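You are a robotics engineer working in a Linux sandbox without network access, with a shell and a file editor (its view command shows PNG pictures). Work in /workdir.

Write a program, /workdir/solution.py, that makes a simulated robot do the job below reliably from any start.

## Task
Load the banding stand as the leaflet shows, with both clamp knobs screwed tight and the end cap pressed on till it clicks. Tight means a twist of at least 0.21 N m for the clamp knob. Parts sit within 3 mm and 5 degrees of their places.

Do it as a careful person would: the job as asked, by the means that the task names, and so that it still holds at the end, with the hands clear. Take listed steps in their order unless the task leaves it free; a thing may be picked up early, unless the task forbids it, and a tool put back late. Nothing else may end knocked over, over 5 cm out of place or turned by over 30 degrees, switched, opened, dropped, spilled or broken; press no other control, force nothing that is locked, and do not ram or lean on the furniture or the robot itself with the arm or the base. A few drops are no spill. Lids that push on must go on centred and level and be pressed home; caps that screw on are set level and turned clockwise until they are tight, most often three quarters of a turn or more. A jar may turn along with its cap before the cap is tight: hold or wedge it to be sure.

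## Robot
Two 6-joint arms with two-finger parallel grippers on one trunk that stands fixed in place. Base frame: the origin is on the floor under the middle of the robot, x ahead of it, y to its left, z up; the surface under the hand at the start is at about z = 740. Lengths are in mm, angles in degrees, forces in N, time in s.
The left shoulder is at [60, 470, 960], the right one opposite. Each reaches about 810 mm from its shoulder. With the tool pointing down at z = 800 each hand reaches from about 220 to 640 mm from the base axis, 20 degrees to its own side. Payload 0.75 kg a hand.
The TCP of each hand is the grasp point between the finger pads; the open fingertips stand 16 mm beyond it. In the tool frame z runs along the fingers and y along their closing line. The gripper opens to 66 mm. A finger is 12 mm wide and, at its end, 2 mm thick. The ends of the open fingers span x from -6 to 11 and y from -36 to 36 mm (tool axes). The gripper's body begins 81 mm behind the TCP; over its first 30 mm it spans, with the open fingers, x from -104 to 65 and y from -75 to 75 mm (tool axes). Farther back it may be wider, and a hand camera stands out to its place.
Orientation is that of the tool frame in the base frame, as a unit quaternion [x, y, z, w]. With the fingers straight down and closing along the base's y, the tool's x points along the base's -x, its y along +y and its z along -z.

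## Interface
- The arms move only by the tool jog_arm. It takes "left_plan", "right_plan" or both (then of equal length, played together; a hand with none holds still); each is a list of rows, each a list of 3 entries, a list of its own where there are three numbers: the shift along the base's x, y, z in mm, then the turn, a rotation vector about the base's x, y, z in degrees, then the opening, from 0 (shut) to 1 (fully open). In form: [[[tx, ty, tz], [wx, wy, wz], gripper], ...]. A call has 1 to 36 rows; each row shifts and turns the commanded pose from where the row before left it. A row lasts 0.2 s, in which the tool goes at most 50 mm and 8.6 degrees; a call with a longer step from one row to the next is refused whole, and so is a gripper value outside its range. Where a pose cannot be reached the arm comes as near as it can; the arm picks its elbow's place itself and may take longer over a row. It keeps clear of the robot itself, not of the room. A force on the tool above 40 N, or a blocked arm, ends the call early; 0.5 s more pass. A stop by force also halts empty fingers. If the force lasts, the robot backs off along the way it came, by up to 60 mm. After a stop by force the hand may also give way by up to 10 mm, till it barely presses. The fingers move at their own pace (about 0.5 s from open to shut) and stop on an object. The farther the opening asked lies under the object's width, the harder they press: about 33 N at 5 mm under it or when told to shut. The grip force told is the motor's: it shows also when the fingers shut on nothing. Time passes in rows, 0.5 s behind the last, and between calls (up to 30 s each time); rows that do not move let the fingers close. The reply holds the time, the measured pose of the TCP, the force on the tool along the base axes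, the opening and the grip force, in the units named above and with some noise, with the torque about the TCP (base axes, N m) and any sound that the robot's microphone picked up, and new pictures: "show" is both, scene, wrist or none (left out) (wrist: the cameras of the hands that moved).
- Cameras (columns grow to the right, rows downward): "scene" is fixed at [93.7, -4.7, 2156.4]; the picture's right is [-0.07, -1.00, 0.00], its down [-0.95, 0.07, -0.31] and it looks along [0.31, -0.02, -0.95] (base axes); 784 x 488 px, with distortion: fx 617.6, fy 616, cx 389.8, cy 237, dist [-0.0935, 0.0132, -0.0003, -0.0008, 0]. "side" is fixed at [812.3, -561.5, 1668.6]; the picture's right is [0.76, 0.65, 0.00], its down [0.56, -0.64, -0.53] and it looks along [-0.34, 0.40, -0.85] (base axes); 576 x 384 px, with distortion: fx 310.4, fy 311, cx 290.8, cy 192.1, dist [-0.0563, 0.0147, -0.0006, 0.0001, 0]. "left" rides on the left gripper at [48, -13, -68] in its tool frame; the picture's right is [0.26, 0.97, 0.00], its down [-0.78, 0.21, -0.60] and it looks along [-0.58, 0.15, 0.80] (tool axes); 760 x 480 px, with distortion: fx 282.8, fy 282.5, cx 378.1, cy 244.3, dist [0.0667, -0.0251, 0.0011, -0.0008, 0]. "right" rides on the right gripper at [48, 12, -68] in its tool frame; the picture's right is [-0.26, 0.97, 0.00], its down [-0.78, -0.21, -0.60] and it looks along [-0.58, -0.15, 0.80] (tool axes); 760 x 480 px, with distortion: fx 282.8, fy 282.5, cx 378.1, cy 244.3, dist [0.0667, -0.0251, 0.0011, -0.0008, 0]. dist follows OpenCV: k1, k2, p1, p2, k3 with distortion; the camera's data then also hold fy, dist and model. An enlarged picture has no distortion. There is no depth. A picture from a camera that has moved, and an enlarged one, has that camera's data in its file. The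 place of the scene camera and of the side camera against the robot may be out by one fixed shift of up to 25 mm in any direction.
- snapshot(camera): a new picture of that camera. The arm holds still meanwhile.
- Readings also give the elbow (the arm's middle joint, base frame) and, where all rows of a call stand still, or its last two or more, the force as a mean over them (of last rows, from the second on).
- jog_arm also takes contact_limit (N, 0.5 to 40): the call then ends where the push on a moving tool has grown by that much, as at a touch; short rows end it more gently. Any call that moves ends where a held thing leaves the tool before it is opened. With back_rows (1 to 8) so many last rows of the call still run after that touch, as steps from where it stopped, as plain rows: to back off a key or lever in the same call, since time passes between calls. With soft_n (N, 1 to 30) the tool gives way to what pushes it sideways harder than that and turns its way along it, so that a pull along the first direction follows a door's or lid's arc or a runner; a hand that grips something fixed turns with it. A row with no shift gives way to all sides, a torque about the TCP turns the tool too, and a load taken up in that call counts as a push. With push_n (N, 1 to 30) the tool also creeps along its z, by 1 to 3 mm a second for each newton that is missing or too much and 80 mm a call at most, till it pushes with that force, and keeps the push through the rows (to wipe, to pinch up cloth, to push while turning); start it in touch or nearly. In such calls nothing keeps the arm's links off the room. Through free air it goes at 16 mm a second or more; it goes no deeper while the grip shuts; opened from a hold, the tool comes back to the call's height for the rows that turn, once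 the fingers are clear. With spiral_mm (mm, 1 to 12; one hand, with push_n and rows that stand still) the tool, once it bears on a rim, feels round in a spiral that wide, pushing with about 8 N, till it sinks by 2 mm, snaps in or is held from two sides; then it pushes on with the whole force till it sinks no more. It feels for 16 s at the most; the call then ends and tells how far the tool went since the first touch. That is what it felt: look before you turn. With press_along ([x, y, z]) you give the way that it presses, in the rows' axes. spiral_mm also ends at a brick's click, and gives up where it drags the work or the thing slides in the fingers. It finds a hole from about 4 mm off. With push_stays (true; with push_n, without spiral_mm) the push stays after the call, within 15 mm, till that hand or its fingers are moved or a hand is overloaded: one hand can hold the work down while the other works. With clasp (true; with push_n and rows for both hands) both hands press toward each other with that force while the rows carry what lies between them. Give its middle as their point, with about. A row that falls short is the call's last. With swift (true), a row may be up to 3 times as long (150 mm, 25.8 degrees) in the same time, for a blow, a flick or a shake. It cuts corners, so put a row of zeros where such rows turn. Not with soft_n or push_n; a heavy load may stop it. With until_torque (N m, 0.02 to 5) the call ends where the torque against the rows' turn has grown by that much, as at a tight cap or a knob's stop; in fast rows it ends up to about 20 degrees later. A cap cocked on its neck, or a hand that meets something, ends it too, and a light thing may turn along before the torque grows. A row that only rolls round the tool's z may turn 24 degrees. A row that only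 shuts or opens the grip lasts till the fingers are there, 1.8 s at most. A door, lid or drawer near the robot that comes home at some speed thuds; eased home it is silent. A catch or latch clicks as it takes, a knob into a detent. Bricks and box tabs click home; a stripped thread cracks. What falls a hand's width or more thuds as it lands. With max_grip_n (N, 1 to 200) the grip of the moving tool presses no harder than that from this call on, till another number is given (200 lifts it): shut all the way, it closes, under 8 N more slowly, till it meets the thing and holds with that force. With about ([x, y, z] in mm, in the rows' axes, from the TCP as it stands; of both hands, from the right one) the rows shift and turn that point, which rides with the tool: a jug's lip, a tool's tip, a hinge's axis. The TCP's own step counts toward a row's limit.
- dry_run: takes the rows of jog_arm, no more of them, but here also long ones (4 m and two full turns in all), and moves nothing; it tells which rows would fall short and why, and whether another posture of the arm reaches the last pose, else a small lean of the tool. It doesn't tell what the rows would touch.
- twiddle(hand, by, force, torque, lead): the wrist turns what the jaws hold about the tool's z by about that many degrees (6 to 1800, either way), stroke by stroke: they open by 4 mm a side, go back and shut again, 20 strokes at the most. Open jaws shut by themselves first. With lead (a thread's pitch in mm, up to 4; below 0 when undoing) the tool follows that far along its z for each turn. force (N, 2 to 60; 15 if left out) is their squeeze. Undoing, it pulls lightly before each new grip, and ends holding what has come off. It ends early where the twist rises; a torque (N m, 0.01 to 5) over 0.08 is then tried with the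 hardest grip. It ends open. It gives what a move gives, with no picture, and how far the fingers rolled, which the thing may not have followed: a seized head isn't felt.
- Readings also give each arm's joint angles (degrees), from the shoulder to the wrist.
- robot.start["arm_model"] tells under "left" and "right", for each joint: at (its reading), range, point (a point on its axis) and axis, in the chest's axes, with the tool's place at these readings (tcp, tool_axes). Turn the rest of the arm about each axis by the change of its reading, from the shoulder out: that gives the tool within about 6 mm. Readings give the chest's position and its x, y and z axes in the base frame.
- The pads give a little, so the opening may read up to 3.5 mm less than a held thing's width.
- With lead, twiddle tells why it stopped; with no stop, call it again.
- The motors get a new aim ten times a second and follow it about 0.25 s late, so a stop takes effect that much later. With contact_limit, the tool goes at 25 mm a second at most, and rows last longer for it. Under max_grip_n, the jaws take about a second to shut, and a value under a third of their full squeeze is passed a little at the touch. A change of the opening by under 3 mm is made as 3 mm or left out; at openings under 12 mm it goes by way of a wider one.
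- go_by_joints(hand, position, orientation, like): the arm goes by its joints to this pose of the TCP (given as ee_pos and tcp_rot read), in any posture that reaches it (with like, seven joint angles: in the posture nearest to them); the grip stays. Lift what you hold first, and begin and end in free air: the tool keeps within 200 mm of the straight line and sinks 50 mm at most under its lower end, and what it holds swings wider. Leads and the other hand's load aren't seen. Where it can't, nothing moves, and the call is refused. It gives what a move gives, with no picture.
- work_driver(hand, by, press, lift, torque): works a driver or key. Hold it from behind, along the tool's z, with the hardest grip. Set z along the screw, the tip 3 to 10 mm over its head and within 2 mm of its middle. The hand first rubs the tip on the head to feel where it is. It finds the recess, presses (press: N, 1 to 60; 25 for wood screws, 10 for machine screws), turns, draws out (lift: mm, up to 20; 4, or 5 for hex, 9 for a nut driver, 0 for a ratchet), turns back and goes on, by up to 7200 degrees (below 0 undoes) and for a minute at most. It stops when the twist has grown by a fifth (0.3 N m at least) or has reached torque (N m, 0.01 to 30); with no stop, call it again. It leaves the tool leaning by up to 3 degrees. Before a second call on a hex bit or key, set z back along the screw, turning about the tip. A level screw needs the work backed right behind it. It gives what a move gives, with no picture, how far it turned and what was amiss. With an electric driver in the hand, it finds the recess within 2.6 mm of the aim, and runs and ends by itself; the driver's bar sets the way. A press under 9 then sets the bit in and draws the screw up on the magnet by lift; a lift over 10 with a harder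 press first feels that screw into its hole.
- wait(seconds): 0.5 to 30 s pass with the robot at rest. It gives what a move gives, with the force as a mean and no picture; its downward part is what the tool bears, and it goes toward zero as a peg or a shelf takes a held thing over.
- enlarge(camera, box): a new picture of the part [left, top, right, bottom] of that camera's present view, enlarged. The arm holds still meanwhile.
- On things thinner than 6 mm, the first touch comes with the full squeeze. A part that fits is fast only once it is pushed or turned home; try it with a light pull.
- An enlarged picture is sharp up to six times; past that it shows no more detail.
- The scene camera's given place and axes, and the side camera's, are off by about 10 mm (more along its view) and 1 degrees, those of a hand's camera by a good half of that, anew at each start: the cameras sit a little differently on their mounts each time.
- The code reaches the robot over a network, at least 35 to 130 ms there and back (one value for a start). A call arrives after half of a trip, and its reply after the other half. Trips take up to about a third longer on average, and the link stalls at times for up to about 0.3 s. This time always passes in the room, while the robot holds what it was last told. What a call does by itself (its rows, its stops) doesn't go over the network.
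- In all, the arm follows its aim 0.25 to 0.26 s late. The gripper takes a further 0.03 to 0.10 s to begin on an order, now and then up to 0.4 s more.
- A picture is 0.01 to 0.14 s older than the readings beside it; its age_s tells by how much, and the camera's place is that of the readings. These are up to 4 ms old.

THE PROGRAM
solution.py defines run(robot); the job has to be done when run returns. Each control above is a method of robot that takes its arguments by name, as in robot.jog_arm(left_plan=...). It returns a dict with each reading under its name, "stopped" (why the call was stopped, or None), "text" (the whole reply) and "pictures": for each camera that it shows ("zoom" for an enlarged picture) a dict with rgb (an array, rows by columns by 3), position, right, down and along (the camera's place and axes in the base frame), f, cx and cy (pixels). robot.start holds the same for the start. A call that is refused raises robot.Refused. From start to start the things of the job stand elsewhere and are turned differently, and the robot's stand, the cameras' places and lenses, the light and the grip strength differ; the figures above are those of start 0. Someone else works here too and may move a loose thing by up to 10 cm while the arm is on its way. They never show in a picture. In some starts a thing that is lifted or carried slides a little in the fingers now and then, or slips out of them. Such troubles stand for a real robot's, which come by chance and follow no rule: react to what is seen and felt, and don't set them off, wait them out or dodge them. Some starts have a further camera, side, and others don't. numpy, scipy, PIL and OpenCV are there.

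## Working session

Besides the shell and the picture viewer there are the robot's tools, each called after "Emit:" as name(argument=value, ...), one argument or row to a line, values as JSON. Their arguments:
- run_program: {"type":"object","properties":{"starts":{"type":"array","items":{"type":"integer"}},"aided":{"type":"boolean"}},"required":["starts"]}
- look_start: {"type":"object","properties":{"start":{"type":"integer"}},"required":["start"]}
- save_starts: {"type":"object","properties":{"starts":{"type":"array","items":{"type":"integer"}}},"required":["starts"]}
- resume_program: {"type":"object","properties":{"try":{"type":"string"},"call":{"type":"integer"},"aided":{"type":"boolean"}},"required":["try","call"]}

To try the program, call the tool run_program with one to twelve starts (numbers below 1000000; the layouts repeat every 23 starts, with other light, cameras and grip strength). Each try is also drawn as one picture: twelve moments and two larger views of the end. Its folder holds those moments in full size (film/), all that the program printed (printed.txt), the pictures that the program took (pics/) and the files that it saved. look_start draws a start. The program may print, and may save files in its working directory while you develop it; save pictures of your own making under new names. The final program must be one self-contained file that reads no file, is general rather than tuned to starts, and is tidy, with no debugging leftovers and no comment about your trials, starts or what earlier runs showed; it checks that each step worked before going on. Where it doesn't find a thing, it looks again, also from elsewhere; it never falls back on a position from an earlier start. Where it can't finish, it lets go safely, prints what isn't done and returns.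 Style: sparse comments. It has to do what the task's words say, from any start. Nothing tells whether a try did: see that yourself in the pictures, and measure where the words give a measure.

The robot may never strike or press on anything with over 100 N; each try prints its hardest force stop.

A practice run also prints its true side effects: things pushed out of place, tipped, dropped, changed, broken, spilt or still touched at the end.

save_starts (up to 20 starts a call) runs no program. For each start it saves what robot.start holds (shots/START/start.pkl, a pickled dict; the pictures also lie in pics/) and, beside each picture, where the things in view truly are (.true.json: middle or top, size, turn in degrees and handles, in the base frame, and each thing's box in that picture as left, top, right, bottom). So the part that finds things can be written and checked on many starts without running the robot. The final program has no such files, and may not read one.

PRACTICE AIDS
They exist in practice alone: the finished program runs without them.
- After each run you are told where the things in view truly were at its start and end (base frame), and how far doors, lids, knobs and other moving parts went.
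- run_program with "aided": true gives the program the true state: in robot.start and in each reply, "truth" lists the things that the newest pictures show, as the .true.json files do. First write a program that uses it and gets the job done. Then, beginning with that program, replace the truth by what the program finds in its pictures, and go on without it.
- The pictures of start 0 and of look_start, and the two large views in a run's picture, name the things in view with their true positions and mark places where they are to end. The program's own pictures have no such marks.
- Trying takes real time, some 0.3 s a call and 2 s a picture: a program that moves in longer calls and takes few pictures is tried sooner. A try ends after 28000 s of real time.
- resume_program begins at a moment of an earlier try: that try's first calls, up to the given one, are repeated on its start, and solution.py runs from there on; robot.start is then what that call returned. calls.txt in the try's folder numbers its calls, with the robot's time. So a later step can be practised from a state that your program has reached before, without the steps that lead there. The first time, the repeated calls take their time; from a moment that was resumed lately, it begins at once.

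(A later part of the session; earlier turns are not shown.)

```bash
cd /workdir && wc -l lib/*.py && cat lib/g_job.py
```

```text
   145 lib/a_geom.py
   196 lib/b_shapes.py
   399 lib/c_vision.py
   171 lib/d_arm.py
   284 lib/e_scene.py
   274 lib/f_plan.py
   615 lib/g_job.py
  2084 total
# ---------------------------------------------------------------- the job

TALL, MIDDLE, SHORT = range(3)
# the leaflet's steps: part, post, height of its underside over the plate
LEAFLET = [
    ("spacer sleeve", SHORT, 0), ("brake disc", TALL, 0),
    ("green hub", SHORT, 30), ("yellow hub", TALL, 8),
    ("paper roll", SHORT, 38), ("film reel", TALL, 16),
    ("guide roller", MIDDLE, 0), ("keeper disc", SHORT, 68), ("blue hub", TALL, 100),
    (CAP, MIDDLE, 100.5), (KNOB, SHORT, 76), (KNOB, TALL, 124),
]
TIP, THREAD_PITCH = 25.0, 1.25
FIRM, TIGHT = 0.28, 0.38  # N m, with a margin for the friction in the readings
FINGERTIP = np.array([7.0, 0.0, 16.0])
# poses of the left hand (point, azimuth, lean); the right hand takes their mirror images
PARK = (250, 400, 1050), 0, 0
SURVEY = [
    ((330, 330, 1100), 0, 10), ((310, 70, 1100), -15, 14), ((400, 110, 1050), -65, 25), ((410, 40, 980), -20, 3),
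    ((500, 190, 970), 10, -3), ((400, 180, 1050), 70, 10), ((420, 250, 1010), 35, 30), ((430, 350, 970), -10, 0),
    ((560, 340, 980), 0, -3), ((520, 500, 1000), 5, 0), ((480, 430, 1050), -85, 28), ((570, 370, 975), -140, 0),
    ((480, 200, 980), -150, 5),
]
SURVEY_SHIFTS = (0, 0, 0), (-70, 40, 10), (40, -40, 0)


def screwed(tool, axis, angle):
    return shift(z=-angle * THREAD_PITCH / 360) @ turn_about(axis, [0, 0, -angle]) @ tool


def mirrored(arm, point, azimuth, lean):
    sign = 1 if arm.side == "left" else -1
    return tool_pose(np.multiply(point, [1, sign, 1]), sign * azimuth, lean)


class Job:
    def __init__(self, robot):
        self.robot = robot
        self.arms = [Arm(robot, side) for side in SHOULDER]
        self.scene = Scene()
        self.last_seen = []

    # ------------------------------------------------------------ getting about

    def go(self, arm, tool):
        for other in self.arms:
            if other is not arm:
                self.park(other)
        arm.move(Obstacles(self.scene).route(arm, *arm.through([tool])), rest=1)

    def park(self, arm):
        goal = arm.solve(mirrored(arm, *PARK))
        if np.abs(goal - arm.q).max() > 12:
            arm.move(Obstacles(self.scene).route(arm, goal) if self.scene.stand else swing(arm.q, goal))

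    def back_off(self, arm, part):
        far, near = approach_poses(arm.tool, part)
        path = map(arm.solve, subdivided([arm.tool, near], 10)[1:] + subdivided([near, far], 20)[1:])
        arm.move(list(itertools.takewhile(within_limits, path)), rest=1)

    # ------------------------------------------------------------ looking

    def overview(self, offset):
        views = []
        for arm in self.arms:
            for other in self.arms:
                self.park(other)
            for pose, opening in zip(SURVEY, itertools.cycle((66, 0, 66, 25))):
                goal = arm.solve(shift(*offset) @ mirrored(arm, *pose))
                if within_limits(goal):
                    arm.opening = opening
                    arm.move(swing(arm.q, goal), rest=2)
                    views.append(arm.look())
        return views

    def get_bearings(self):
        if self.scene.stand: return  #D
        for offset in SURVEY_SHIFTS:
            self.scene, views = Scene(), self.overview(offset)
            try:
                self.scene.survey(self.arms, views)
            except Trouble:
                continue
            log("survey", self.scene.missing())  #D
            if len(self.scene.missing()) < 5:
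                return self.chase_guesses(views)
        raise Trouble("the parts cannot be made out")

    def close_views(self, point, distance):
        """Pictures of a point from three sides."""
        arm = min(self.arms, key=lambda arm: norm(point - SHOULDER[arm.side]))
        obstacles, views = Obstacles(self.scene), []
        arm.opening = FULL_OPENING
        for aside in (-50, 0, 50):
            azimuth = heading(point - SHOULDER[arm.side]) + aside
            for further, lean in itertools.product((0, 40, 90), (0, 10, 20, 30, 40, 50)):
                tool = tool_pose(point, azimuth, lean) @ shift(0.2 * distance - 20, 0, -distance - further)
                q = arm.solve(tool)
                if within_limits(q) and obstacles.room(arm, q, FULL_OPENING) > 18:
                    self.go(arm, tool)
                    views.append(arm.look())
                    break
        return views

    def look_for(self, name, around, reach, lenience=0.0):
        """Seeks a part near a point, at first from afar if the reach is wide."""
        scene = self.scene
        for distance in (230, 130) if reach > 40 else (130,):
            views = self.close_views(around, distance)
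            found = scene.find_anyhow(name, views, around=around, reach=reach) if views else NO_MATCH
            log("LOOK_FOR", name, distance, len(views), round(found.quality, 2), found.body and (found.body.middle, round(found.body.tilt)))  #D
            if found.quality < 0.2:
                return False
            around, reach = found.body.middle, 40
        return scene.accept(found, 0.6 - 0.06 * len(views) - lenience)

    def look_on_post(self, seat):
        part = seat.part
        views = self.close_views(part.middle + seat.entry * UP, 90 + part.shape.height / 2)
        found = self.scene.find_on_post(part.name, views, part.pose[:3, 3], seat.entry)
        log("LOOK_ON_POST", len(views), round(found.quality, 2), found.body and (found.body.middle - part.middle, round(found.body.tilt)))  #D
        return self.scene.accept(found, 0.5)

    def chase_guesses(self, views, urgent=None):
        scene = self.scene
        for name in scene.missing():
            refuted = []
            for _ in range(3):
                guess = scene.find(name, views, scene.bodies() + refuted, True)
                lenience = 0.1 * (name == urgent and not refuted)
                if guess.quality < 0.1 or self.look_for(name, guess.body.middle, 40, lenience):
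                    break
                refuted.append(guess.body)

    def look_all_over(self, offset, urgent=None):
        views = self.overview(offset)
        self.scene.revise(views)
        log("REVISED", self.scene.missing())  #D
        self.chase_guesses(views, urgent)

    def lose_track(self, part):
        self.scene.parts.remove(part)
        self.last_seen.append((part.name, part.middle))

    def locate(self, seat):
        """The part for a seat; whatever went out of sight is sought first."""
        scene, name, offsets = self.scene, seat.part.name, list(SURVEY_SHIFTS)
        while self.last_seen:
            lost, point = self.last_seen.pop()
            if lost not in scene.missing():
                continue
            if lost == name and norm((point - seat.part.middle)[:2]) < 70 and self.look_on_post(seat):
                continue
            if not self.look_for(lost, np.array([*point[:2], TABLE + 15]), 150):
                self.look_all_over(offsets[0])
        while not any(part.name == name for part in scene.parts):
            if not offsets:
                raise Lost(f"the {name} is nowhere to be seen")
            if not self.look_on_post(seat):
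                offset = offsets.pop()
                self.look_all_over(offset, name if len(offsets) < 2 else None)
        alike = [part for part in scene.parts if part.name == name]
        return min(alike, key=lambda part: norm(part.middle - seat.part.middle))

    def check_resting(self, part, view):
        spread = (2, 2, 0.6, 0.3, 0.3, 3) if abs(part.tilt - 90) > 87 else (2, 2, 0.8, 2, 2, 3)
        axis, flipped = part.pose[:3, 2], [part.pose @ part.shape.flip] * (part.name in (KNOB, CAP))
        if not self.scene.confirm(part, [view], 20 if abs(part.tilt - 90) < 30 else 7, spread, 0.4, or_at=flipped):
            self.lose_track(part)
            raise Trouble(f"the {part.name} is not where it was")
        if axis @ part.pose[:3, 2] < 0:
            raise Trouble(f"the {part.name} lies the other way round")

    def check_held(self, arm, view):
        part, spread = arm.held, (3, 0.6, 3, 1.5, 6, 1.5)
        if not self.scene.confirm(part, [view], 7, spread, 0.5):
            trials = [Body(part.shape, turn_about([3, 0, 10], [0, pitch, 0]) @ part.pose, held=True)
                      for pitch in range(-40, 41, 4)]
            part.place(max(trials, key=lambda trial: slide_to_edges(trial, [view], 14, (), 0.75)).pose)
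            if not self.scene.confirm(part, [view], 2, spread, 0.2):
                raise Trouble(f"the {part.name} cannot be made out in the fingers")

    def check_stand(self, view):
        """Corrects the stand's pose if enough of it is in sight; tells whether it was."""
        scene = self.scene
        share = Sighting(view, scene.stand, scene.parts).share
        seen = share > 0.12 and scene.confirm(scene.stand, [view], 8, (1.5, 1.5, 0.4, 0.02, 0.02, 0.5), 0.28)
        if share > 0.17 and not seen:
            raise Astray("the stand is not where it was")
        return seen

    def check_on_post(self, part, step, view):
        self.check_stand(view)
        if not self.scene.confirm(part, [view], 3, (1, 1, 2, 1, 1, 1), 0.4, or_at=[self.seat_for(*step).part.pose]):
            self.lose_track(part)
            raise Trouble(f"the {part.name} is not where it was let go")

    # ------------------------------------------------------------ handling

    def close_in(self, arm, part, tool, above, width, leeway):
        """Lowers the open fingers round a part and shuts them."""
        for attempt in range(6):
            arm.follow(arm.line(above, 8) + arm.line(tool, 6, above), contact_limit=16)
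            error = arm.tool[:3, 3] - tool[:3, 3]
            log("close_in", error, arm.force)  #D
            if abs(error[2]) < leeway + 0.2 * attempt and norm(error[:2]) < 2.2 + 0.3 * attempt:
                arm.grip(width)
                log("width", arm.width, width)  #D
                if arm.grasps():
                    return
                break
        self.scene.failed_grasps.append(tool)
        self.lose_track(part)
        raise Trouble(f"the fingers missed the {part.name}")

    def pick(self, arm, part, place, hold):
        arm.opening = FULL_OPENING
        planned, tool = part.pose, hold.tool
        for stage in (0, 1):
            pose = approach_poses(tool, part)[stage]
            if stage:
                arm.opening = hold.opening
                arm.move(arm.line(pose), rest=2)
            else:
                self.go(arm, pose)
            self.check_resting(part, arm.look())
            tool = shift(*part.middle) @ turn(*aligning(planned[:3, 2], part.pose[:3, 2])) \
                @ shift(*-apply(planned, part.shape.middle)) @ hold.tool
        above = approach_poses(tool, part)[1] @ shift(z=8)
        self.close_in(arm, part, tool, above, hold.width, 0.7 + GRIPS[part.name].length / 9)
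        part.place(inverse(arm.tool) @ part.pose)
        part.place(shift(y=-part.middle[1]) @ part.pose)
        arm.held, part.held = part, True
        if place.entry is None:
            arm.move(arm.line(shift(*unit((above - tool)[:3, 3]) * 32) @ arm.tool, 8), rest=1)
        elif arm.follow(arm.line(shift(z=place.entry + 16) @ arm.tool, 8), contact_limit=14):
            self.let_go(arm, hold.opening)
            raise Trouble(f"the {part.name} does not come off its post")
        self.check_held(arm, arm.look())

    def tool_for(self, arm, pose, like):
        """The tool pose that brings the held part onto a pose's axis, turned about it like the given one."""
        part = arm.held
        axis = (like @ part.pose)[:3, 2]
        wanted = pose[:3, 2] * (-1 if part.shape.reversible and axis @ pose[:3, 2] < 0 else 1)
        tool = turn(*aligning(axis, wanted)) @ like
        return shift(*apply(pose, part.shape.middle) - apply(tool, part.middle)) @ tool

    def refit(self, arm, place, hold):
        """The planned hold, or another if the part has slid in the fingers."""
        tool = self.tool_for(arm, place.part.pose, hold.tool)
        if max(map(norm, step_between(hold.tool, tool))) > 6:
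            hold = place.hold_with(arm, Obstacles(self.scene), inverse(place.part.pose) @ tool, arm.span)
            log("REFIT", hold and hold.cost)  #D
        if not hold:
            raise Trouble(f"the {arm.held.name} has slid too far in the fingers")
        return hold

    def let_go(self, arm, opening):
        part, arm.held = arm.held, None
        part.held = False
        part.place(arm.tool @ part.pose, FLAT)
        if part.shape.reversible and part.tilt > 90:
            part.place(part.pose @ part.shape.flip)
        arm.release(opening)
        return part

    def lower(self, arm, tool, pace, force=0.0, **options):
        """Goes down towards a pose; returns how far the hand stays above it."""
        path = arm.line(tool, pace)
        arm.follow(path + [arm.pushing(path[-1], push) for push in np.arange(1, force + 0.1)], touching=True, **options)
        log("lower", force, step_between(tool, arm.tool)[0], arm.force, arm.width)  #D
        return arm.tool[2, 3] - tool[2, 3]

    def set_down(self, arm, tool, opening):
        arm.move(arm.line(shift(z=8) @ tool, 10))
        if self.lower(arm, shift(z=-1) @ tool, 4) > 2.5:
            self.lower(arm, tool, 4, 2)
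        part = self.let_go(arm, opening)
        arm.move(arm.line(shift(z=8) @ approach_poses(arm.tool, part)[1], 10))
        return part

    def put_down(self, arm, place, hold):
        hold = self.refit(arm, place, hold)
        self.go(arm, shift(z=28) @ self.tool_for(arm, place.part.pose, hold.tool))
        self.check_held(arm, arm.look())
        hold = self.refit(arm, place, hold)
        part = self.set_down(arm, self.tool_for(arm, place.part.pose, hold.tool), hold.opening)
        part.place(shift(*(part.middle - place.part.middle)[:2]) @ place.part.pose)
        if part.tilt > 5:
            self.lose_track(part)

    def set_aside(self, arm):
        """Puts the held part on the table, upright if the grasp allows."""
        part, obstacles = arm.held, Obstacles(self.scene)
        wish = mirrored(arm, (340, 100, TABLE), 0, 0)[:3, 3]
        spots = sorted(self.scene.free_spots(part), key=lambda spot: norm(spot - wish)) or [wish]
        holds = (Place(part.name, shift(*spot)).hold_with(arm, obstacles, inverse(part.pose), arm.span)
                 for spot in spots[:40:4])
        hold = next(filter(None, holds), None)
        tool = hold.tool if hold else tool_pose(spots[0], heading(spots[0] - SHOULDER[arm.side]), 0)
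        lowest = min(apply(tool @ part.pose, part.shape.skin(4.0))[:, 2].min(), apply(tool, FINGER)[:, 2].min())
        tool = shift(z=TABLE - lowest) @ tool
        self.go(arm, shift(z=28) @ tool)
        self.set_down(arm, tool, arm.width + 16)
        self.lose_track(part)

    def withdraw(self, arm):
        """Gets a hand empty and clear after a mishap."""
< truncated lines 317-338 >
..., pin.height - height)

    def post_top(self, post):
        pin, at = STAND.pins[post]
        return apply(self.scene.stand.pose, at + pin.height * UP)

    def entry_of(self, part):
        """How far a part must rise to come off the post that it is on; None if it is on none."""
        return next((max(0, top[2] - part.middle[2] + part.shape.height / 2) for top in map(self.post_top, range(3))
                     if norm((part.middle - top)[:2]) < part.shape.radius), None)

    def post_tip(self, post):
        """The top of a post as a body of its own, and the bodies that may hide it."""
        stand, pin = self.scene.stand, STAND.pins[post][0]
        tip = Round([(r, max(z - pin.height + TIP, 0)) for r, z in pin.profile])
        others = [Body(shape, stand.pose @ shift(*at)) for i, (shape, at) in enumerate(stand.shape.pins) if i != post]
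        return Body(tip, shift(*self.post_top(post) - TIP * UP), name="tip"), others + self.scene.parts

    def viewpoint(self, arm, post, hold):
        """A pose over a post from which its tip and the stand show beside the held part."""
        scene, obstacles, options = self.scene, Obstacles(self.scene), []
        tip, others = self.post_tip(post)
        surroundings = Body(Round([(8, TIP / 2), (8, TIP + 4)]), tip.pose)
        hover = shift(z=24) @ self.tool_for(arm, shift(*self.post_top(post)), hold.tool) @ shift(z=-18)
        ahead = unit(hover[:3, 0] * [-1, -1, 0])
        for offset in itertools.product((-75, -50, -25, 0, 12, 24), (-60, -36, -18, 0, 18, 36, 60), (0, 15, 30)):
            move = np.array(offset) @ [ahead, np.cross(UP, ahead), UP]
            view = arm.view.imagined_from(shift(*move) @ hover)
            worth = Sighting(view, surroundings, others).share
            worth += 3 * min(0.2, Sighting(view, scene.stand, scene.parts).share)
            options.append((norm(move) / 140 - worth, move))
        for _, move in sorted(options, key=lambda option: option[0]):
            postures = [arm.solve(shift(*share * move) @ hover) for share in (1, 0.5)]
            if all(within_limits(q) and obstacles.room(arm, q, arm.width, arm.held) > 4 for q in postures):
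                log("viewpoint", move, round(-_, 2))  #D
                return shift(*move) @ hover
        return hover

    def aim_at_post(self, arm, post, view):
        """Where the post's top is, as this arm sees it from here."""
        sure = self.check_stand(view)
        tip, others = self.post_tip(post)
        spread = (0.7, 0.7, 0.4, 0.01, 0.01, 0.01) if sure else (2, 2, 0.3, 0.01, 0.01, 0.01)
        seen = self.scene.confirm(tip, [arm.magnify(view, tip.middle, 3)], 1.5 if sure else 6, spread, 0.4, others)
        if not (seen or sure):
            raise Astray("the post is not where it was")
        return tip.middle + TIP / 2 * UP

    def home_in(self, arm, tool, point, tolerance):
        """Brings a point of the tool frame to where it is at the given tool pose."""
        for attempt in range(8):
            arm.move(arm.run_up(tool))
            error = apply(arm.tool, point) - apply(tool, point)
            log("home", attempt, error)  #D
            if norm(error[:2]) < tolerance + 0.08 * attempt and abs(error[2]) < 2.5:
                return

    def wiggle(self, arm, tool, radius):
        """Circles round a pose, so that a part that bears on a rim finds the way in."""
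        circle = [shift(*radius * turn(z=angle)[:3, 0]) @ tool for angle in range(0, 361, 45)]
        arm.follow(arm.through(circle + [tool]), touching=True)

    def comes_off(self, arm):
        """Lifts the held part from a post with a light pull; tells whether it follows."""
        start, tool = arm.q, arm.tool
        for rise in (5, 10, 20):
            arm.follow(arm.line(shift(z=rise) @ tool, 4), touching=True)
            log("pull", tool[2, 3] + rise - arm.tool[2, 3], arm.force)  #D
            if arm.tool[2, 3] < tool[2, 3] + rise - 3.5:
                arm.follow([start], touching=True)
                return False
        return True

    def thread_on(self, arm, post, seat, hold):
        """Gets the held part's bore over a post; returns the tool pose that brings it to its seat."""
        part = arm.held
        for attempt in range(7):
            hold = self.refit(arm, seat, hold)
            self.go(arm, self.viewpoint(arm, post, hold))
            view = arm.look()
            self.check_held(arm, view)
            top = self.aim_at_post(arm, post, view)
            tool = self.tool_for(arm, shift(*top), hold.tool)
            if norm(step_between(hold.tool, tool)[1]) > 8:
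                continue
            mouth = apply(inverse(tool), top)
            self.home_in(arm, shift(z=3) @ tool, mouth, 1.2 if part.shape.bore > 5 else 0.7)
            depth, radii = (3, [2] * (attempt > 1)) if part.name == KNOB else (4, [1.5, 2.5])
            self.lower(arm, shift(z=tool[2, 3] - depth - arm.tool[2, 3]) @ arm.tool, 3)
            for radius in radii:
                log("entry", apply(arm.tool, mouth) - top)  #D
                if apply(arm.tool, mouth)[2] > top[2] - 2.5:
                    self.wiggle(arm, shift(z=0.5 - depth - radius) @ tool, radius)
            log("entered", apply(arm.tool, mouth) - top, arm.force)  #D
            if part.name == KNOB:
                self.start_thread(arm, top)
            if part.name != KNOB and apply(arm.tool, mouth)[2] < top[2] - 2.5 or not self.comes_off(arm):
                return shift(z=-seat.entry) @ tool
        raise Trouble(f"the {part.name} does not go onto its post")

    def slide_down(self, arm, tool):
        """Lowers the held part along its post in short stages, so that a jam builds up little force."""
        height = arm.tool[2, 3] - tool[2, 3]
        for above in np.linspace(height, -0.5, max(1, math.ceil(height / 20)) + 1)[1:]:
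            for radius in (1.5, 3, 3):
                short = self.lower(arm, shift(z=above) @ tool, 7)
                if short < 7:
                    break
                self.wiggle(arm, shift(z=above + short - 5) @ tool, radius)
            else:
                return

    def mount(self, arm, step, seat, hold):
        part = arm.held
        tool = self.thread_on(arm, step[1], seat, hold)
        if part.name != KNOB:
            self.slide_down(arm, tool)
        self.let_go(arm, hold.opening)
        self.back_off(arm, part)
        self.check_on_post(part, step, arm.look())

    # ------------------------------------------------------------ the cap and the knobs

    def press_home(self, cap, step):
        """Presses on the cap with shut fingers, harder and harder, until it clicks."""
        obstacles, planned = Obstacles(self.scene, cap), cap.middle
        pokes = [tool_pose(planned + cap.shape.middle, azimuth, lean) @ shift(*-FINGERTIP)
                 for azimuth in range(0, 360, 10) for lean in LEANS[1:]]
        holds = {arm: best_hold(arm, obstacles, pokes, lambda tool: [shift(z=z) @ tool for z in (40, 20, -2)], 0)
                 for arm in self.arms}
        if not any(holds.values()):
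            raise Trouble("there is no way to press the end cap")
        arm = min(filter(holds.get, holds), key=lambda arm: holds[arm].cost)
        arm.opening = 0.0
        self.go(arm, shift(z=40) @ holds[arm].tool)
        self.check_on_post(cap, step, arm.look())
        tool = shift(*cap.middle - planned) @ holds[arm].tool
        self.home_in(arm, shift(z=4) @ tool, FINGERTIP, 1.3)
        self.lower(arm, shift(z=-1) @ tool, 3)
        touch = arm.q
        for force in range(3, 42, 3):
            stopped = arm.follow([arm.pushing(touch, force)], touching=True)
            log("press", force, *step_between(tool, arm.tool), arm.force)  #D
            if stopped or arm.clicked or arm.force[2] > 35 or arm.tool[2, 3] < tool[2, 3] - 5:
                break
        arm.follow(arm.line(shift(z=40) @ tool, 10), rest=1)
        self.check_on_post(cap, step, arm.look())
        if not arm.clicked:
            raise Trouble("the end cap does not click")

    def start_thread(self, arm, top):
        """Gives the held knob its first turn, if it sits on the post."""
        self.check_held(arm, arm.look())
        obstacles, tool = Obstacles(self.scene), self.tool_for(arm, shift(*top - 1.2 * UP), arm.tool)
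        move, spin = step_between(arm.tool, tool)
        log("knob_offset", apply(arm.tool, arm.held.pose[:3, 3]) - top, arm.force)  #D
        if norm(move) < 4.5 and norm(spin) < 8:
            path = (arm.solve(screwed(tool, top, angle)) for angle in range(0, 151, ARC_STEP))
            path = itertools.takewhile(lambda q: fit_to_turn(arm, obstacles, q), path)
            arm.follow([arm.pushing(q, 2) for q in path], rest=1, touching=True)
            log("turned", step_between(tool, arm.tool)[1], arm.force)  #D

    def wind(self, arm, axis, angle, free):
        """Turns the gripped knob, briskly while it must run free and then step by step; returns the twist reached."""
        tool, done, twists = arm.tool, 0.0, [0.0, 0.0]
        if free > 15:
            done = min(angle, free)
            path = [screwed(tool, axis, a) for a in np.linspace(0, done, math.ceil(done / 7) + 1)[1:]]
            if arm.follow(arm.through(path), touching=True, until_torque=0.35):
                done = (heading(tool[:3, 1]) - heading(arm.tool[:3, 1]) + 10) % 360 - 10
            log("wind", round(done), arm.force, arm.torque * 100)  #D
        while done < angle and arm.width > 20:
            done += 8 if twists[-1] < TIGHT / 2 else 4
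            arm.follow(arm.through([screwed(tool, axis, done)]), touching=True)
            twists.append((arm.torque @ arm.tool[:3, 2] / arm.tool[2, 2] + arm.torque[2]) / 2)
            log("twist", done, round(twists[-1], 2), arm.torque[2], arm.width)  #D
            if min(twists[-2:]) > TIGHT:
                break
        return max(map(min, twists, twists[1:]))

    def screw_tight(self, knob, step):
        obstacles, lowest = Obstacles(self.scene, knob), self.seat_for(*step).part.pose[:3, 3]
        arm, sweep = max(((arm, turning_arc(arm, obstacles, lowest, lean)) for arm in self.arms for lean in LEANS),
                         key=lambda way: len(way[1]))
        if len(sweep) < 2:
            raise Trouble("there is no room to turn the knob")
        angle, way_back, firm_strokes = ARC_STEP * (len(sweep) - 1), [], 0
        for _ in range(3200 // angle):
            axis = knob.pose[:3, 3]
            arc = [shift(*axis - lowest) @ tool for tool in sweep]
            arm.opening = KNOB_OPENING
            if way_back:
                here = min(range(len(arc)), key=lambda i: np.abs(arm.solve(arc[i]) - arm.q).max())
                arm.move(way_back + arm.through([shift(z=14) @ tool for tool in arc[here::-1]]), rest=1)
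            else:
                self.go(arm, shift(z=18) @ arc[0])
            self.check_on_post(knob, step, arm.look())
            gap = knob.middle[2] - self.seat_for(*step).part.middle[2]
            log("stroke", arm.side, round(angle_between(arc[0][:3, 2], -UP)), angle, _ * angle, round(gap, 1))  #D
            tool = shift(*knob.middle - knob.shape.middle - axis) @ arc[0]
            self.close_in(arm, knob, tool, shift(z=14) @ tool, GRIPS[KNOB].width, 2.2)
            twist = self.wind(arm, knob.middle, angle, (gap - 1) * 360 / THREAD_PITCH)
            arm.release(KNOB_OPENING)
            firm_strokes += twist > FIRM
            if (twist > TIGHT or firm_strokes > 2) and gap < 2.5:
                knob.fast = True
                self.back_off(arm, knob)
                return self.check_on_post(knob, step, arm.look())
            way_back = arm.line(shift(z=14) @ arm.tool, 7)
        raise Trouble("the knob does not get tight")

    # ------------------------------------------------------------ the steps

    def advance(self, step, tolerance):
        """Makes the next move of a step; tells whether the step is done instead."""
        name, post, height = step
        part = self.locate(self.seat_for(*step))
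        seat = self.seat_for(*step)
        off = part.middle - seat.part.middle
        centred = norm(off[:2]) < tolerance and part.tilt < 4.5
        if self.entry_of(part) is not None: log("seated", off, round(part.tilt, 1))  #D
        fast = {KNOB: part.fast, CAP: any(arm.clicked for arm in self.arms)}.get(name, True)
        if centred and -2 * tolerance < off[2] < tolerance and fast:
            self.scene.count_as_loaded(part, STAND.pins[post][1] + height * UP)
            return True
        if centred and name == KNOB:
            self.screw_tight(part, step)
            return False
        if centred and name == CAP:
            self.press_home(part, step)
            return False
        task = self.scene, self.arms, part, Place(name, part.pose, self.entry_of(part)), seat
        move = plan_transfer(*task) or plan_clearing(*task)
        if move is None:
            self.lose_track(part)
            raise Trouble(f"there is no way to grasp the {name}")
        self.pick(move.arm, move.part, move.start, move.source)
        if move.goal is seat:
            self.mount(move.arm, step, seat, move.target)
        else:
            self.put_down(move.arm, move.goal, move.target)
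        return False

    def load(self, step):
        mishaps, unsure = 0, False
        for arm in self.arms:
            arm.clicked = False
        for moves in range(24):
            try:
                if unsure:
                    unsure = False
                    self.look_all_over(SURVEY_SHIFTS[mishaps % 3])
                checkpoint(self, step[0])  #D
                if self.advance(step, min(2.5 + 0.2 * moves, 3.6)):
                    return
            except (Trouble, self.robot.Refused) as trouble:
                log("TROUBLE", trouble)  #D
                mishaps += 1
                if isinstance(trouble, Lost) or mishaps > 8:
                    raise
                print(f"Trying again: {trouble}.")
                unsure = isinstance(trouble, Astray) or mishaps % 3 == 0
                for arm in self.arms:
                    self.withdraw(arm)
        raise Trouble(f"the {step[0]} does not stay in its place")

    def work(self):
        try:
            self.get_bearings()
            for step in LEAFLET:
                if step in LEAFLET[:len(self.scene.loaded)]: continue  #D
                self.load(step)
            print("The stand is loaded, the end cap has clicked and both knobs are tight.")
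        except Exception as trouble:
            left = ", ".join(step[0] for step in LEAFLET[len(self.scene.loaded):])
            print(f"Cannot finish: {trouble}. Not done: {left}.")
        for arm in self.arms:
            try:
                self.withdraw(arm)
                self.park(arm)
            except (Trouble, self.robot.Refused) as trouble:
                print(f"The {arm.side} arm is not parked: {trouble}.")


def run(robot):
    Job(robot).work()
```

```bash
cd /workdir && awk '{printf "%s:%s:%s  ", $1,$2,substr($4,1,3)} NR%10==0{print ""}' runs/042_start5004/calls.txt | sed -n 38,78p; ls runs/042_start5004/pics | grep png | sed -n 80,206p | tr '\n' ' '
```

```text
371:597.4:sna  372:597.7:enl  373:599.8:jog  374:601.7:jog  375:603.3:jog  376:605.1:jog  377:606.2:jog  378:606.3:sna  379:607.8:jog  380:608.9:jog  
381:609.7:jog  382:610.5:jog  383:611.5:jog  384:613.8:jog  385:613.9:sna  386:618.1:jog  387:618.2:sna  388:620.5:jog  389:621.6:jog  390:625.8:jog  
391:626.7:jog  392:627.7:jog  393:634.0:jog  394:634.1:sna  395:636.0:jog  396:637.7:jog  397:641.9:jog  398:642.7:jog  399:643.8:jog  400:650.0:jog  
401:650.2:sna  402:652.1:jog  403:653.6:jog  404:657.9:jog  405:658.8:jog  406:659.8:jog  407:666.1:jog  408:666.2:sna  409:668.1:jog  410:669.1:jog  
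411:673.4:jog  412:674.2:jog  413:675.3:jog  414:681.5:jog  415:681.6:sna  416:684.5:jog  417:688.2:jog  418:692.0:jog  419:694.2:jog  420:695.8:jog  
421:700.0:jog  422:701.1:jog  423:702.1:jog  424:708.4:jog  425:708.5:sna  426:710.4:jog  427:712.1:jog  428:716.4:jog  429:717.2:jog  430:718.3:jog  
431:724.5:jog  432:724.7:sna  433:726.5:jog  434:727.6:jog  435:731.9:jog  436:732.7:jog  437:733.7:jog  438:740.0:jog  439:740.1:sna  440:742.3:jog  
441:743.3:jog  442:747.5:jog  443:748.4:jog  444:749.4:jog  445:755.7:jog  446:755.8:sna  447:757.7:jog  448:758.7:jog  449:763.0:jog  450:763.9:jog  
451:764.9:jog  452:771.2:jog  453:771.3:sna  454:773.2:jog  455:774.7:jog  456:779.1:jog  457:779.9:jog  458:781.0:jog  459:787.3:jog  460:787.4:sna  
461:789.2:jog  462:791.5:jog  463:793.0:jog  464:797.5:jog  465:798.3:jog  466:799.3:jog  467:805.6:jog  468:805.7:sna  469:808.3:jog  470:809.9:jog  
471:811.9:jog  472:812.7:jog  473:813.6:jog  474:814.5:jog  475:815.3:jog  476:816.4:jog  477:817.4:jog  478:818.3:jog  479:819.2:jog  480:820.0:jog  
481:820.9:jog  482:821.7:jog  483:822.8:jog  484:829.0:jog  485:829.2:sna  486:831.0:jog  487:832.6:jog  488:833.6:jog  489:834.5:jog  490:835.4:jog  
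491:836.4:jog  492:837.4:jog  493:838.2:jog  494:839.0:jog  495:839.9:jog  496:840.7:jog  497:841.7:jog  498:842.6:jog  499:843.6:jog  500:844.4:jog  
501:845.2:jog  502:846.1:jog  503:847.0:jog  504:847.8:jog  505:854.1:jog  506:854.2:sna  507:856.1:jog  508:857.6:jog  509:858.6:jog  510:859.5:jog  
511:860.3:jog  512:861.1:jog  513:862.0:jog  514:862.9:jog  515:863.9:jog  516:864.8:jog  517:865.6:jog  518:866.5:jog  519:867.4:jog  520:868.5:jog  
521:869.3:jog  522:870.1:jog  523:871.0:jog  524:871.8:jog  525:872.9:jog  526:879.1:jog  527:879.3:sna  528:881.1:jog  529:882.6:jog  530:883.6:jog  
531:884.5:jog  532:885.4:jog  533:886.2:jog  534:887.1:jog  535:887.9:jog  536:888.8:jog  537:889.6:jog  538:890.4:jog  539:891.3:jog  540:892.1:jog  
541:892.9:jog  542:893.8:jog  543:894.6:jog  544:895.5:jog  545:896.4:jog  546:897.5:jog  547:903.7:jog  548:903.9:sna  549:905.7:jog  550:907.3:jog  
551:908.3:jog  552:909.1:jog  553:910.0:jog  554:910.8:jog  555:911.6:jog  556:912.5:jog  557:913.4:jog  558:914.2:jog  559:915.0:jog  560:915.9:jog  
561:916.7:jog  562:917.6:jog  563:918.5:jog  564:919.4:jog  565:920.3:jog  566:921.1:jog  567:921.9:jog  568:923.0:jog  569:925.2:jog  570:925.3:sna  
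571:931.2:jog  572:935.5:jog  573:935.6:sna  574:937.5:jog  575:937.6:sna  576:939.3:jog  577:940.4:jog  578:942.0:jog  579:942.2:sna  580:946.5:jog  
581:946.6:sna  582:947.0:enl  583:948.9:jog  584:950.5:jog  585:951.5:jog  586:951.7:sna  587:954.4:jog  588:955.5:jog  589:956.4:jog  590:957.2:jog  
591:958.2:jog  592:960.6:jog  593:960.7:sna  594:965.6:jog  595:965.8:sna  596:967.7:jog  597:969.3:jog  598:972.7:jog  599:973.6:jog  600:974.6:jog  
601:979.7:jog  602:979.8:sna  603:981.6:jog  604:983.1:jog  605:986.4:jog  606:987.2:jog  607:988.2:jog  608:993.3:jog  609:993.4:sna  610:995.1:jog  
611:996.7:jog  612:1000.0:jog  613:1000.8:jog  614:1001.8:jog  615:1006.9:jog  616:1007.0:sna  617:1009.2:jog  618:1010.3:jog  619:1013.7:jog  620:1014.6:jog  
621:1015.6:jog  622:1020.7:jog  623:1020.8:sna  624:1022.5:jog  625:1024.6:jog  626:1026.8:jog  627:1028.3:jog  628:1031.6:jog  629:1032.6:jog  630:1033.7:jog  
631:1038.7:jog  632:1038.8:sna  633:1040.7:jog  634:1041.7:jog  635:1045.1:jog  636:1045.9:jog  637:1047.0:jog  638:1052.0:jog  639:1052.2:sna  640:1053.9:jog  
641:1056.9:jog  642:1058.7:jog  643:1060.8:jog  644:1063.6:jog  645:1064.7:jog  646:1068.1:jog  647:1069.0:jog  648:1070.0:jog  649:1075.0:jog  650:1075.2:sna  
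651:1077.2:jog  652:1080.0:jog  653:1081.8:jog  654:1084.8:jog  655:1086.5:jog  656:1089.6:jog  657:1091.2:jog  658:1095.7:jog  659:1095.8:sna  660:1098.5:jog  
661:1098.7:sna  662:1101.4:jog  663:1101.6:sna  664:1104.8:jog  665:1104.9:sna  666:1106.7:jog  667:1109.2:jog  668:1110.2:jog  669:1113.5:jog  670:1114.3:jog  
671:1115.3:jog  672:1120.4:jog  673:1120.5:sna  674:1122.2:jog  675:1123.3:jog  676:1126.6:jog  677:1127.5:jog  678:1128.5:jog  679:1133.6:jog  680:1133.7:sna  
681:1135.5:jog  682:1138.6:jog  683:1141.0:jog  684:1142.5:jog  685:1146.0:jog  686:1146.8:jog  687:1147.9:jog  688:1152.9:jog  689:1153.0:sna  690:1155.2:jog  
691:1157.1:jog  692:1158.8:jog  693:1162.0:jog  694:1162.8:jog  695:1163.9:jog  696:1168.9:jog  697:1169.1:sna  698:1170.8:jog  699:1172.9:jog  700:1175.7:jog  
701:1177.7:jog  702:1180.5:jog  703:1183.1:jog  704:1184.7:jog  705:1189.2:jog  706:1189.3:sna  707:1192.0:jog  708:1192.2:sna  709:1194.8:jog  710:1195.0:sna  
711:1198.2:jog  712:1198.3:sna  713:1200.5:jog  714:1202.6:jog  715:1204.4:jog  716:1207.7:jog  717:1208.6:jog  718:1209.5:jog  719:1214.6:jog  720:1214.7:sna  
721:1216.5:jog  722:1217.6:jog  723:1220.8:jog  724:1221.6:jog  725:1222.7:jog  726:1227.8:jog  727:1227.9:sna  728:1230.2:jog  729:1232.7:jog  730:1234.2:jog  
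731:1237.4:jog  732:1238.3:jog  733:1239.3:jog  734:1244.4:jog  735:1244.5:sna  736:1246.9:jog  737:1249.5:jog  738:1251.5:jog  739:1252.5:jog  740:1255.8:jog  
741:1256.6:jog  742:1257.6:jog  743:1262.7:jog  744:1262.8:sna  745:1264.6:jog  746:1265.6:jog  747:1268.9:jog  748:1269.7:jog  749:1270.8:jog  750:1275.9:jog  
751:1276.0:sna  752:1277.8:jog  753:1278.9:jog  754:1282.1:jog  755:1283.0:jog  756:1284.0:jog  757:1289.1:jog  758:1289.2:sna  759:1291.2:jog  760:1294.2:jog  
761:1296.7:jog  762:1298.8:jog  763:1300.8:jog  764:1303.5:jog  765:1305.2:jog  766:1310.7:jog  767:1312.7:jog  768:1312.8:sna  769:1315.9:jog  770:1316.0:sna  
771:1319.3:jog  772:1319.4:sna  773:1322.5:jog  774:1322.6:sna  775:1324.9:jog  776:1325.0:sna  777:1328.3:jog  778:1328.4:sna  779:1330.9:jog  780:1331.1:sna  
286_left.png 295_right.png 297_right.png 301_right.png 303_right.png 304_zoom.png 325_right.png 327_right.png 329_right.png 334_right.png 336_right.png 337_zoom.png 344_right.png 348_left.png 350_left.png 354_left.png 356_left.png 357_zoom.png 366_left.png 370_right.png 372_right.png 376_right.png 378_right.png 379_zoom.png 392_right.png 394_right.png 404_right.png 406_right.png 408_right.png 412_right.png 415_right.png 416_zoom.png 422_right.png 429_right.png 431_right.png 439_right.png 446_right.png 453_right.png 461_right.png 472_right.png 479_right.png 486_right.png 494_right.png 501_right.png 509_right.png 517_right.png 535_right.png 556_right.png 578_right.png 599_right.png 622_right.png 625_left.png 627_left.png 631_left.png 633_left.png 634_zoom.png 638_left.png 645_left.png 647_left.png 655_left.png 662_left.png 669_left.png 677_left.png 686_left.png 693_left.png 705_left.png 714_left.png 716_left.png 718_left.png 720_left.png 728_left.png 736_left.png 745_left.png 753_left.png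 762_left.png 764_left.png 767_left.png 769_left.png 777_left.png 784_left.png 792_left.png 802_left.png 809_left.png 816_left.png 826_left.png 828_left.png 830_left.png 832_left.png 834_left.png 836_left.png 839_left.png 841_left.png 843_left.png 845_left.png 847_left.png 849_left.png 851_left.png 854_right.png 856_right.png 858_right.png 860_right.png 862_right.png 864_right.png 866_right.png 868_right.png 870_right.png 872_right.png 874_right.png 876_right.png 878_right.png 881_right.png 883_right.png 885_right.png 887_right.png 889_right.png 891_right.png 894_left.png 896_left.png 898_left.png 900_left.png 903_left.png 905_left.png 907_left.png 920_left.png 938_left.png 956_left.png 976_left.png 
```

```bash
cd /workdir && cat lib/d_arm.py && cat build.py && sed -n 315,340p lib/g_job.py && cat sm.sh
```

```text
# ---------------------------------------------------------------- arm control

PLAY, PLAY_UNDER_LOAD = np.array([0.09, 0.03, 0.42, 0.18, 0.19, 0.19]), np.array([0, 0.78, 0, 0, 0, 0])
SAG = np.array([0.0, 1.25, 0.7, 6.0, 3.2, 0.0])
STIFFNESS = np.array([3.0, 5.2, 6.3, 0.8, 1.9, 0.15])  # N m per degree
LEAST_STEP = np.array([0.08, 0.1, 0.15, 0.3, 0.2, 0.3])
RUN_UP = np.array([0.5, 1.0, 1.4, 1.5, 1.6, 1.5])


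def gravity_load(side, q, beyond_wrist=70.0):
    """The lever, in half metres, of a downward force about each joint."""
    elbow, wrist, _ = arm_frames(side, q)
    mass = apply(wrist, [beyond_wrist, 0, 0])
    axes = [UP, elbow[:3, 1], elbow[:3, 1], elbow[:3, 0], (wrist @ turn(x=-q[5]))[:3, 1], UP]
    pivots = [SHOULDER[side], SHOULDER[side], elbow[:3, 3]] + [wrist[:3, 3]] * 3
    return (np.cross(UP, mass - pivots) * axes).sum(1) / 500


def swing(start, end, pace=1.0):
    count = max(1, math.ceil(np.max(np.abs(end - start) / [3.5, 3.5, 5, 7, 7, 7]) / pace))
    return [start + (end - start) * (i + 1) / count for i in range(count)]


def within_limits(q):
    return q is not None and np.all((q > JOINT_LOW) & (q < JOINT_HIGH))


class Arm:
    """Works in true joint angles and allows for misreadings, sag and friction."""

    def __init__(self, robot, side):
        self.robot, self.side = robot, side
        self.offset = Unknown([2, 1, 1, 4, 3, 4])
        self.flex = Unknown([0.01, 0.4, 0.6, 1.5, 1.5, 0.01])
        self.footing = Unknown([3, 3, 4, 0.4, 0.4])
        self.errors = [self.offset, self.flex, self.footing]
        self.eye = Unknown([8, 8, 8, 0.6, 0.6, 0.6])
        self.play = np.zeros(6)
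        self.opening, self.span, self.level, self.clicked = FULL_OPENING, 0.0, 110.0, False
        self.held = self.view = None
        self.note(robot.start)
        self.aim, self.landings = self.command_for(self.q), 0
        picture = robot.snapshot(camera=side)["pictures"][side]
        self.mount = inverse(forward(side, self.reading)) @ camera_pose(picture)

    def note(self, reply):
        key = self.side + "_"
        tool = shift(*reply[key + "ee_pos"])
        tool[:3, :3] = Rotation.from_quat(reply[key + "tcp_rot"]).as_matrix()
        self.reading = solve_joints(self.side, tool, reply[key + "joint angles"][5] < 0)
        self.width = reply[key + "width"]
        self.force = np.array(reply[key + "contact_force"])
        self.torque = np.array(reply[key + "wrist_torque"])
        self.clicked |= any(sound in (reply.get("heard") or "") for sound in ("snap", "click"))

    def misreading(self, q):
        return self.offset.x + self.flex.x * gravity_load(self.side, q)

    @property
    def q(self):
        return self.reading + self.misreading(self.reading)

    @property
    def tool(self):
        return self.forward(self.q)

    def base(self):
        return shift(*self.footing.x[:3]) @ turn_about(SHOULDER[self.side], [*self.footing.x[3:], 0])

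    def forward(self, q):
        return self.base() @ forward(self.side, q)

    def solve(self, tool):
        return solve_joints(self.side, inverse(self.base()) @ tool)

    def lens(self):
        return shift(*self.eye.x[:3]) @ self.mount @ turn(*self.eye.x[3:])

    def command_for(self, q):
        return forward(self.side, q - self.misreading(q) - SAG * gravity_load(self.side, q) + self.play)

    def rows_to(self, goal):
        move, spin = step_between(self.aim, goal)
        count = max(1, math.ceil(max(norm(move) / 48, norm(spin) / 8.3)))
        self.aim = goal
        return [[(move / count).tolist(), (spin / count).tolist(), self.opening / FULL_OPENING]] * count

    def follow(self, path, rest=0, touching=False, **options):
        """Runs along joint poses; returns why it was stopped, if it was."""
        rows, before = [], self.q
        idle = np.abs(np.array([before, *path]) - before).max(0) < LEAST_STEP
        path = [np.where(idle, before, q) for q in path]
        for last, q in zip([before] + path, path):
            play = (PLAY + PLAY_UNDER_LOAD * gravity_load(self.side, q)) * np.where(idle, 0.3, 1)
            self.play = np.clip(self.play + 8 * (q - last), -play, play)
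            rows += self.rows_to(self.command_for(q))
        rows += self.rows_to(self.aim) * rest
        for first in range(0, len(rows), 36):
            reply = self.robot.jog_arm(**{self.side + "_plan": rows[first:first + 36]}, show="none", **options)
            self.note(reply)
            if reply.get("heard"): log("HEARD", reply["heard"])  #D
            if reply["stopped"]:
                break
        if reply["stopped"]:
            self.aim, self.landings = self.command_for(self.q), 0
            log("STOP", reply["stopped"][:100])  #D
        elif not touching:
            self.aim = blend(self.aim, self.command_for(self.q), max(0.35, 1 / (1.3 + self.landings)))
            self.landings += 1
        if self.held and not self.grasps():
            raise Trouble(f"the {self.held.name} slipped out of the fingers")
        return reply["stopped"]

    def grasps(self):
        return -6 < self.width - self.span < 3.5

    def pushing(self, q, force):
        return q + force * 0.5 * gravity_load(self.side, q, HAND) / STIFFNESS

    def move(self, path, rest=0):
        if self.follow(path, rest):
            raise Astray("the arm was stopped on its way")

    def grip(self, span):
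        self.opening, self.span = 0.0, span
        self.follow([], rest=1, touching=True)

    def release(self, opening):
        """Takes the strain off the arm, then opens the fingers."""
        self.follow([self.q], touching=True)
        self.opening = min(opening, FULL_OPENING)
        self.follow([], rest=1, touching=True)

    def look(self):
        self.view = View(self, self.robot.snapshot(camera=self.side)["pictures"][self.side])
        return self.view

    def magnify(self, view, point, times):
        half = view.size / (2 * times)
        middle = np.clip(view.project(point), half, view.size - half)
        frame = [int(edge) for edge in (*middle - half, *middle + half)]
        return View(self, self.robot.enlarge(camera=self.side, box=frame)["pictures"]["zoom"])

    def line(self, goal, pace=20.0, start=None):
        start = self.tool if start is None else start
        move, spin = step_between(start, goal)
        count = max(1, math.ceil(max(norm(move) / pace, norm(spin) / 6)))
        return self.through([blend(start, goal, (i + 1) / count) for i in range(count)])

    def through(self, tools):
        path = [self.solve(tool) for tool in tools]
        if any(q is None for q in path):
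            raise Trouble("a pose is out of reach")
        return path

    def raised(self, q, height):
        tool = self.forward(q)
        rise = max(0.0, height - tool[2, 3])
        straight = self.solve(shift(z=rise) @ tool)
        if within_limits(straight) and np.abs(straight - q).max() < 60:
            return straight
        return q - np.array([0, 1, 0, 0, 0, 0]) * rise / norm((tool[:3, 3] - SHOULDER[self.side])[:2]) / DEG

    def run_up(self, goal):
        """A path to a pose on which every joint arrives moving as it will when the hand goes further down."""
        q, above = self.through([goal, shift(z=12) @ goal])
        way = q - above
        way = np.where(way < -0.01, -1, 1) * np.maximum(np.abs(way), RUN_UP)
        return swing(self.q, q - way, 0.4) + [q - way * share for share in (1, 0.6, 0.25, 0)]


import sys,glob,re
src=''.join(open(f).read() for f in sorted(glob.glob('/workdir/lib/*.py')))
a=sys.argv[1:]
if a[:1]==['final']: src=''.join(l for l in src.splitlines(True) if not l.rstrip().endswith('#D'))
else:
    extra=[x for x in a if x.endswith('.py')]; a=[x for x in a if x not in extra]
    src=src.replace('import collections\n','import os; os.environ["OPENBLAS_NUM_THREADS"]="1"\nimport collections\n',1)
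    src+=open('/workdir/devlog.py').read()+open('/workdir/devtail.py').read()+f'RESUME={(a[0],int(a[1])) if a else None}\n'
    for x in extra: src+=open(x).read()
compile(src,'solution.py','exec'); open('/workdir/solution.py','w').write(src)
            try:
                rise()
                self.set_aside(arm)
            except (Trouble, self.robot.Refused) as trouble:
                print(f"While putting it aside: {trouble}.")
        if arm.held:
            self.lose_track(self.let_go(arm, arm.width + 16))
        elif arm.opening < arm.width - 3:
            arm.release(arm.width + 16)
        rise()

    # ------------------------------------------------------------ work at the posts

    def seat_for(self, name, post, height):
        pin, at = STAND.pins[post]
        return Place(name, shift(*apply(self.scene.stand.pose, at + height * UP)), pin.height - height)

    def post_top(self, post):
        pin, at = STAND.pins[post]
        return apply(self.scene.stand.pose, at + pin.height * UP)

    def entry_of(self, part):
        """How far a part must rise to come off the post that it is on; None if it is on none."""
        return next((max(0, top[2] - part.middle[2] + part.shape.height / 2) for top in map(self.post_top, range(3))
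                     if norm((part.middle - top)[:2]) < part.shape.radius), None)

for d in /workdir/runs/$1*; do echo "## $(basename $d)"; grep -E "survey|TROUBLE|LOOK_|REVISED|REFIT|HEARD|END|Error|Traceback|STOP${2:+|$2}" $d/out.txt | cut -c1-150; grep -v "^Trying" $d/printed.txt | tail -2; done
```

View /workdir/runs/042_start5004/pics/705_left.png

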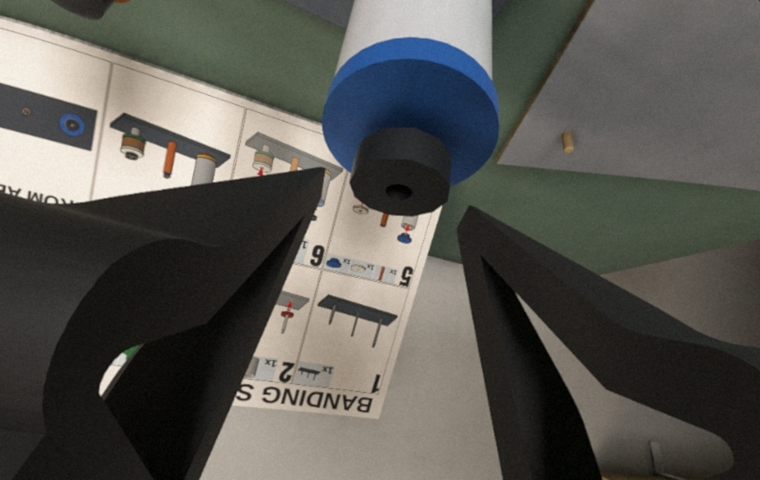

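```bash
cd /workdir && python build.py && cat devlog.py devtail.py | head -90
```

```text
import os, pickle, time, cv2, numpy as np
class Rec:
    def __init__(s, robot, first=0):
        s._r=robot; s.start=robot.start; s.Refused=robot.Refused; s.n=first; os.makedirs('log',exist_ok=True); s.truth={}
        s._save('start',{},robot.start)
    def _save(s,name,k,r):
        e=dict(r); e['pictures']={c:{**p,'rgb':cv2.imencode('.png',p['rgb'],[cv2.IMWRITE_PNG_COMPRESSION,1])[1]} for c,p in r.get('pictures',{}).items()}
        pickle.dump((name,k,e),open(f'log/{s.n:04d}.pkl','wb')); s.last=r
    def __getattr__(s,name):
        if name.startswith('_'): raise AttributeError(name)
        def f(**k):
            r=getattr(s._r,name)(**k); s.n+=1; s._save(name,k,r); return r
        return f
def load(path):
    name,k,e=pickle.load(open(path,'rb'))
    for p in e['pictures'].values(): p['rgb']=cv2.imdecode(p['rgb'],cv2.IMREAD_COLOR)
    return name,k,e
class End(BaseException): pass
class Replay:
    class Refused(Exception): pass
    def __init__(s,d,n=0):
        s.d=d; s.n=n; s.start=s.last=load(f'{d}/log/{n:04d}.pkl')[2]
    def __getattr__(s,name):
        if name.startswith('_'): raise AttributeError(name)
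        def f(**k):
            s.n+=1; p=f'{s.d}/log/{s.n:04d}.pkl'
            if not os.path.exists(p): raise End('end of log')
            nm,k0,e=load(p)
            if nm!=name or k0.get('show')!=k.get('show'): raise End(f'diverged at {s.n}: {nm} vs {name}')
            s.last=e; return e
        return f

# ======== practice only
import os, sys, pickle, time, traceback
np.set_printoptions(precision=1, suppress=True, linewidth=220)
cv2.setNumThreads(1)
_R = None; _LOG = None
def log(*a):
    print(getattr(_R, 'n', ''), *a, file=_LOG, flush=True)
class _P(pickle.Pickler):
    def persistent_id(s, o):
        if o is _R and o is not None: return ('robot',)
        if isinstance(o, type) and globals().get(o.__name__) is o and o.__module__ == Job.__module__: return ('cls', o.__name__)
        if isinstance(o, Round):
            for k, v in SHAPES.items():
                if v is o: return ('shape', k)
class _U(pickle.Unpickler):
    def persistent_load(s, p): return _R if p[0] == 'robot' else globals()[p[1]] if p[0] == 'cls' else SHAPES[p[1]]
def checkpoint(job, tag, extra=None):
    for a in job.arms: a.view = None
    log('==== CHECKPOINT', tag, 't', _R.last.get('t'), 'cpu', round(time.process_time()))
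    if _LOG: _P(open(f'ck{_R.n}.pkl', 'wb')).dump((job, {k: v for k, v in (extra or {}).items() if k != 'self'}))
def restore(d, n):
    out = _U(open(f'/workdir/runs/{d}/ck{n}.pkl', 'rb')).load()
    for a in out[0].arms: a.__dict__.setdefault("span", 0.)
    out[0].scene.__dict__.setdefault("failed_grasps", [])
    return out
def run(robot):
    global _R, _LOG
    _LOG = open('out.txt', 'w'); _R = Rec(robot, RESUME[1] if RESUME else 0)
    try:
        job, extra = restore(*RESUME) if RESUME else (Job(_R), {})
        if 'experiment' in globals(): experiment(job, _R, **extra)
        else: job.work()
        log('END t', _R.last.get('t'), 'cpu', round(time.process_time()))
    except Exception:
        log(traceback.format_exc()); print(traceback.format_exc()[-300:])
def tr(robot, *names, cam='right'):
    r = robot.snapshot(camera=cam)
    return [(t['name'][:7], t['centre'], t.get('tilt'), t.get('yaw')) for t in r.get('truth', []) if any(n in t['name'] for n in names)]
def said(r): return [l[:200] for l in r['text'].splitlines() if not l.startswith(('t:','left_','right_','chest','left joints','right joints'))]
def truth(*names): return [(t['centre'], t['yaw']) for t in _R.last.get('truth', []) if any(n in t['name'] for n in names)]
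```

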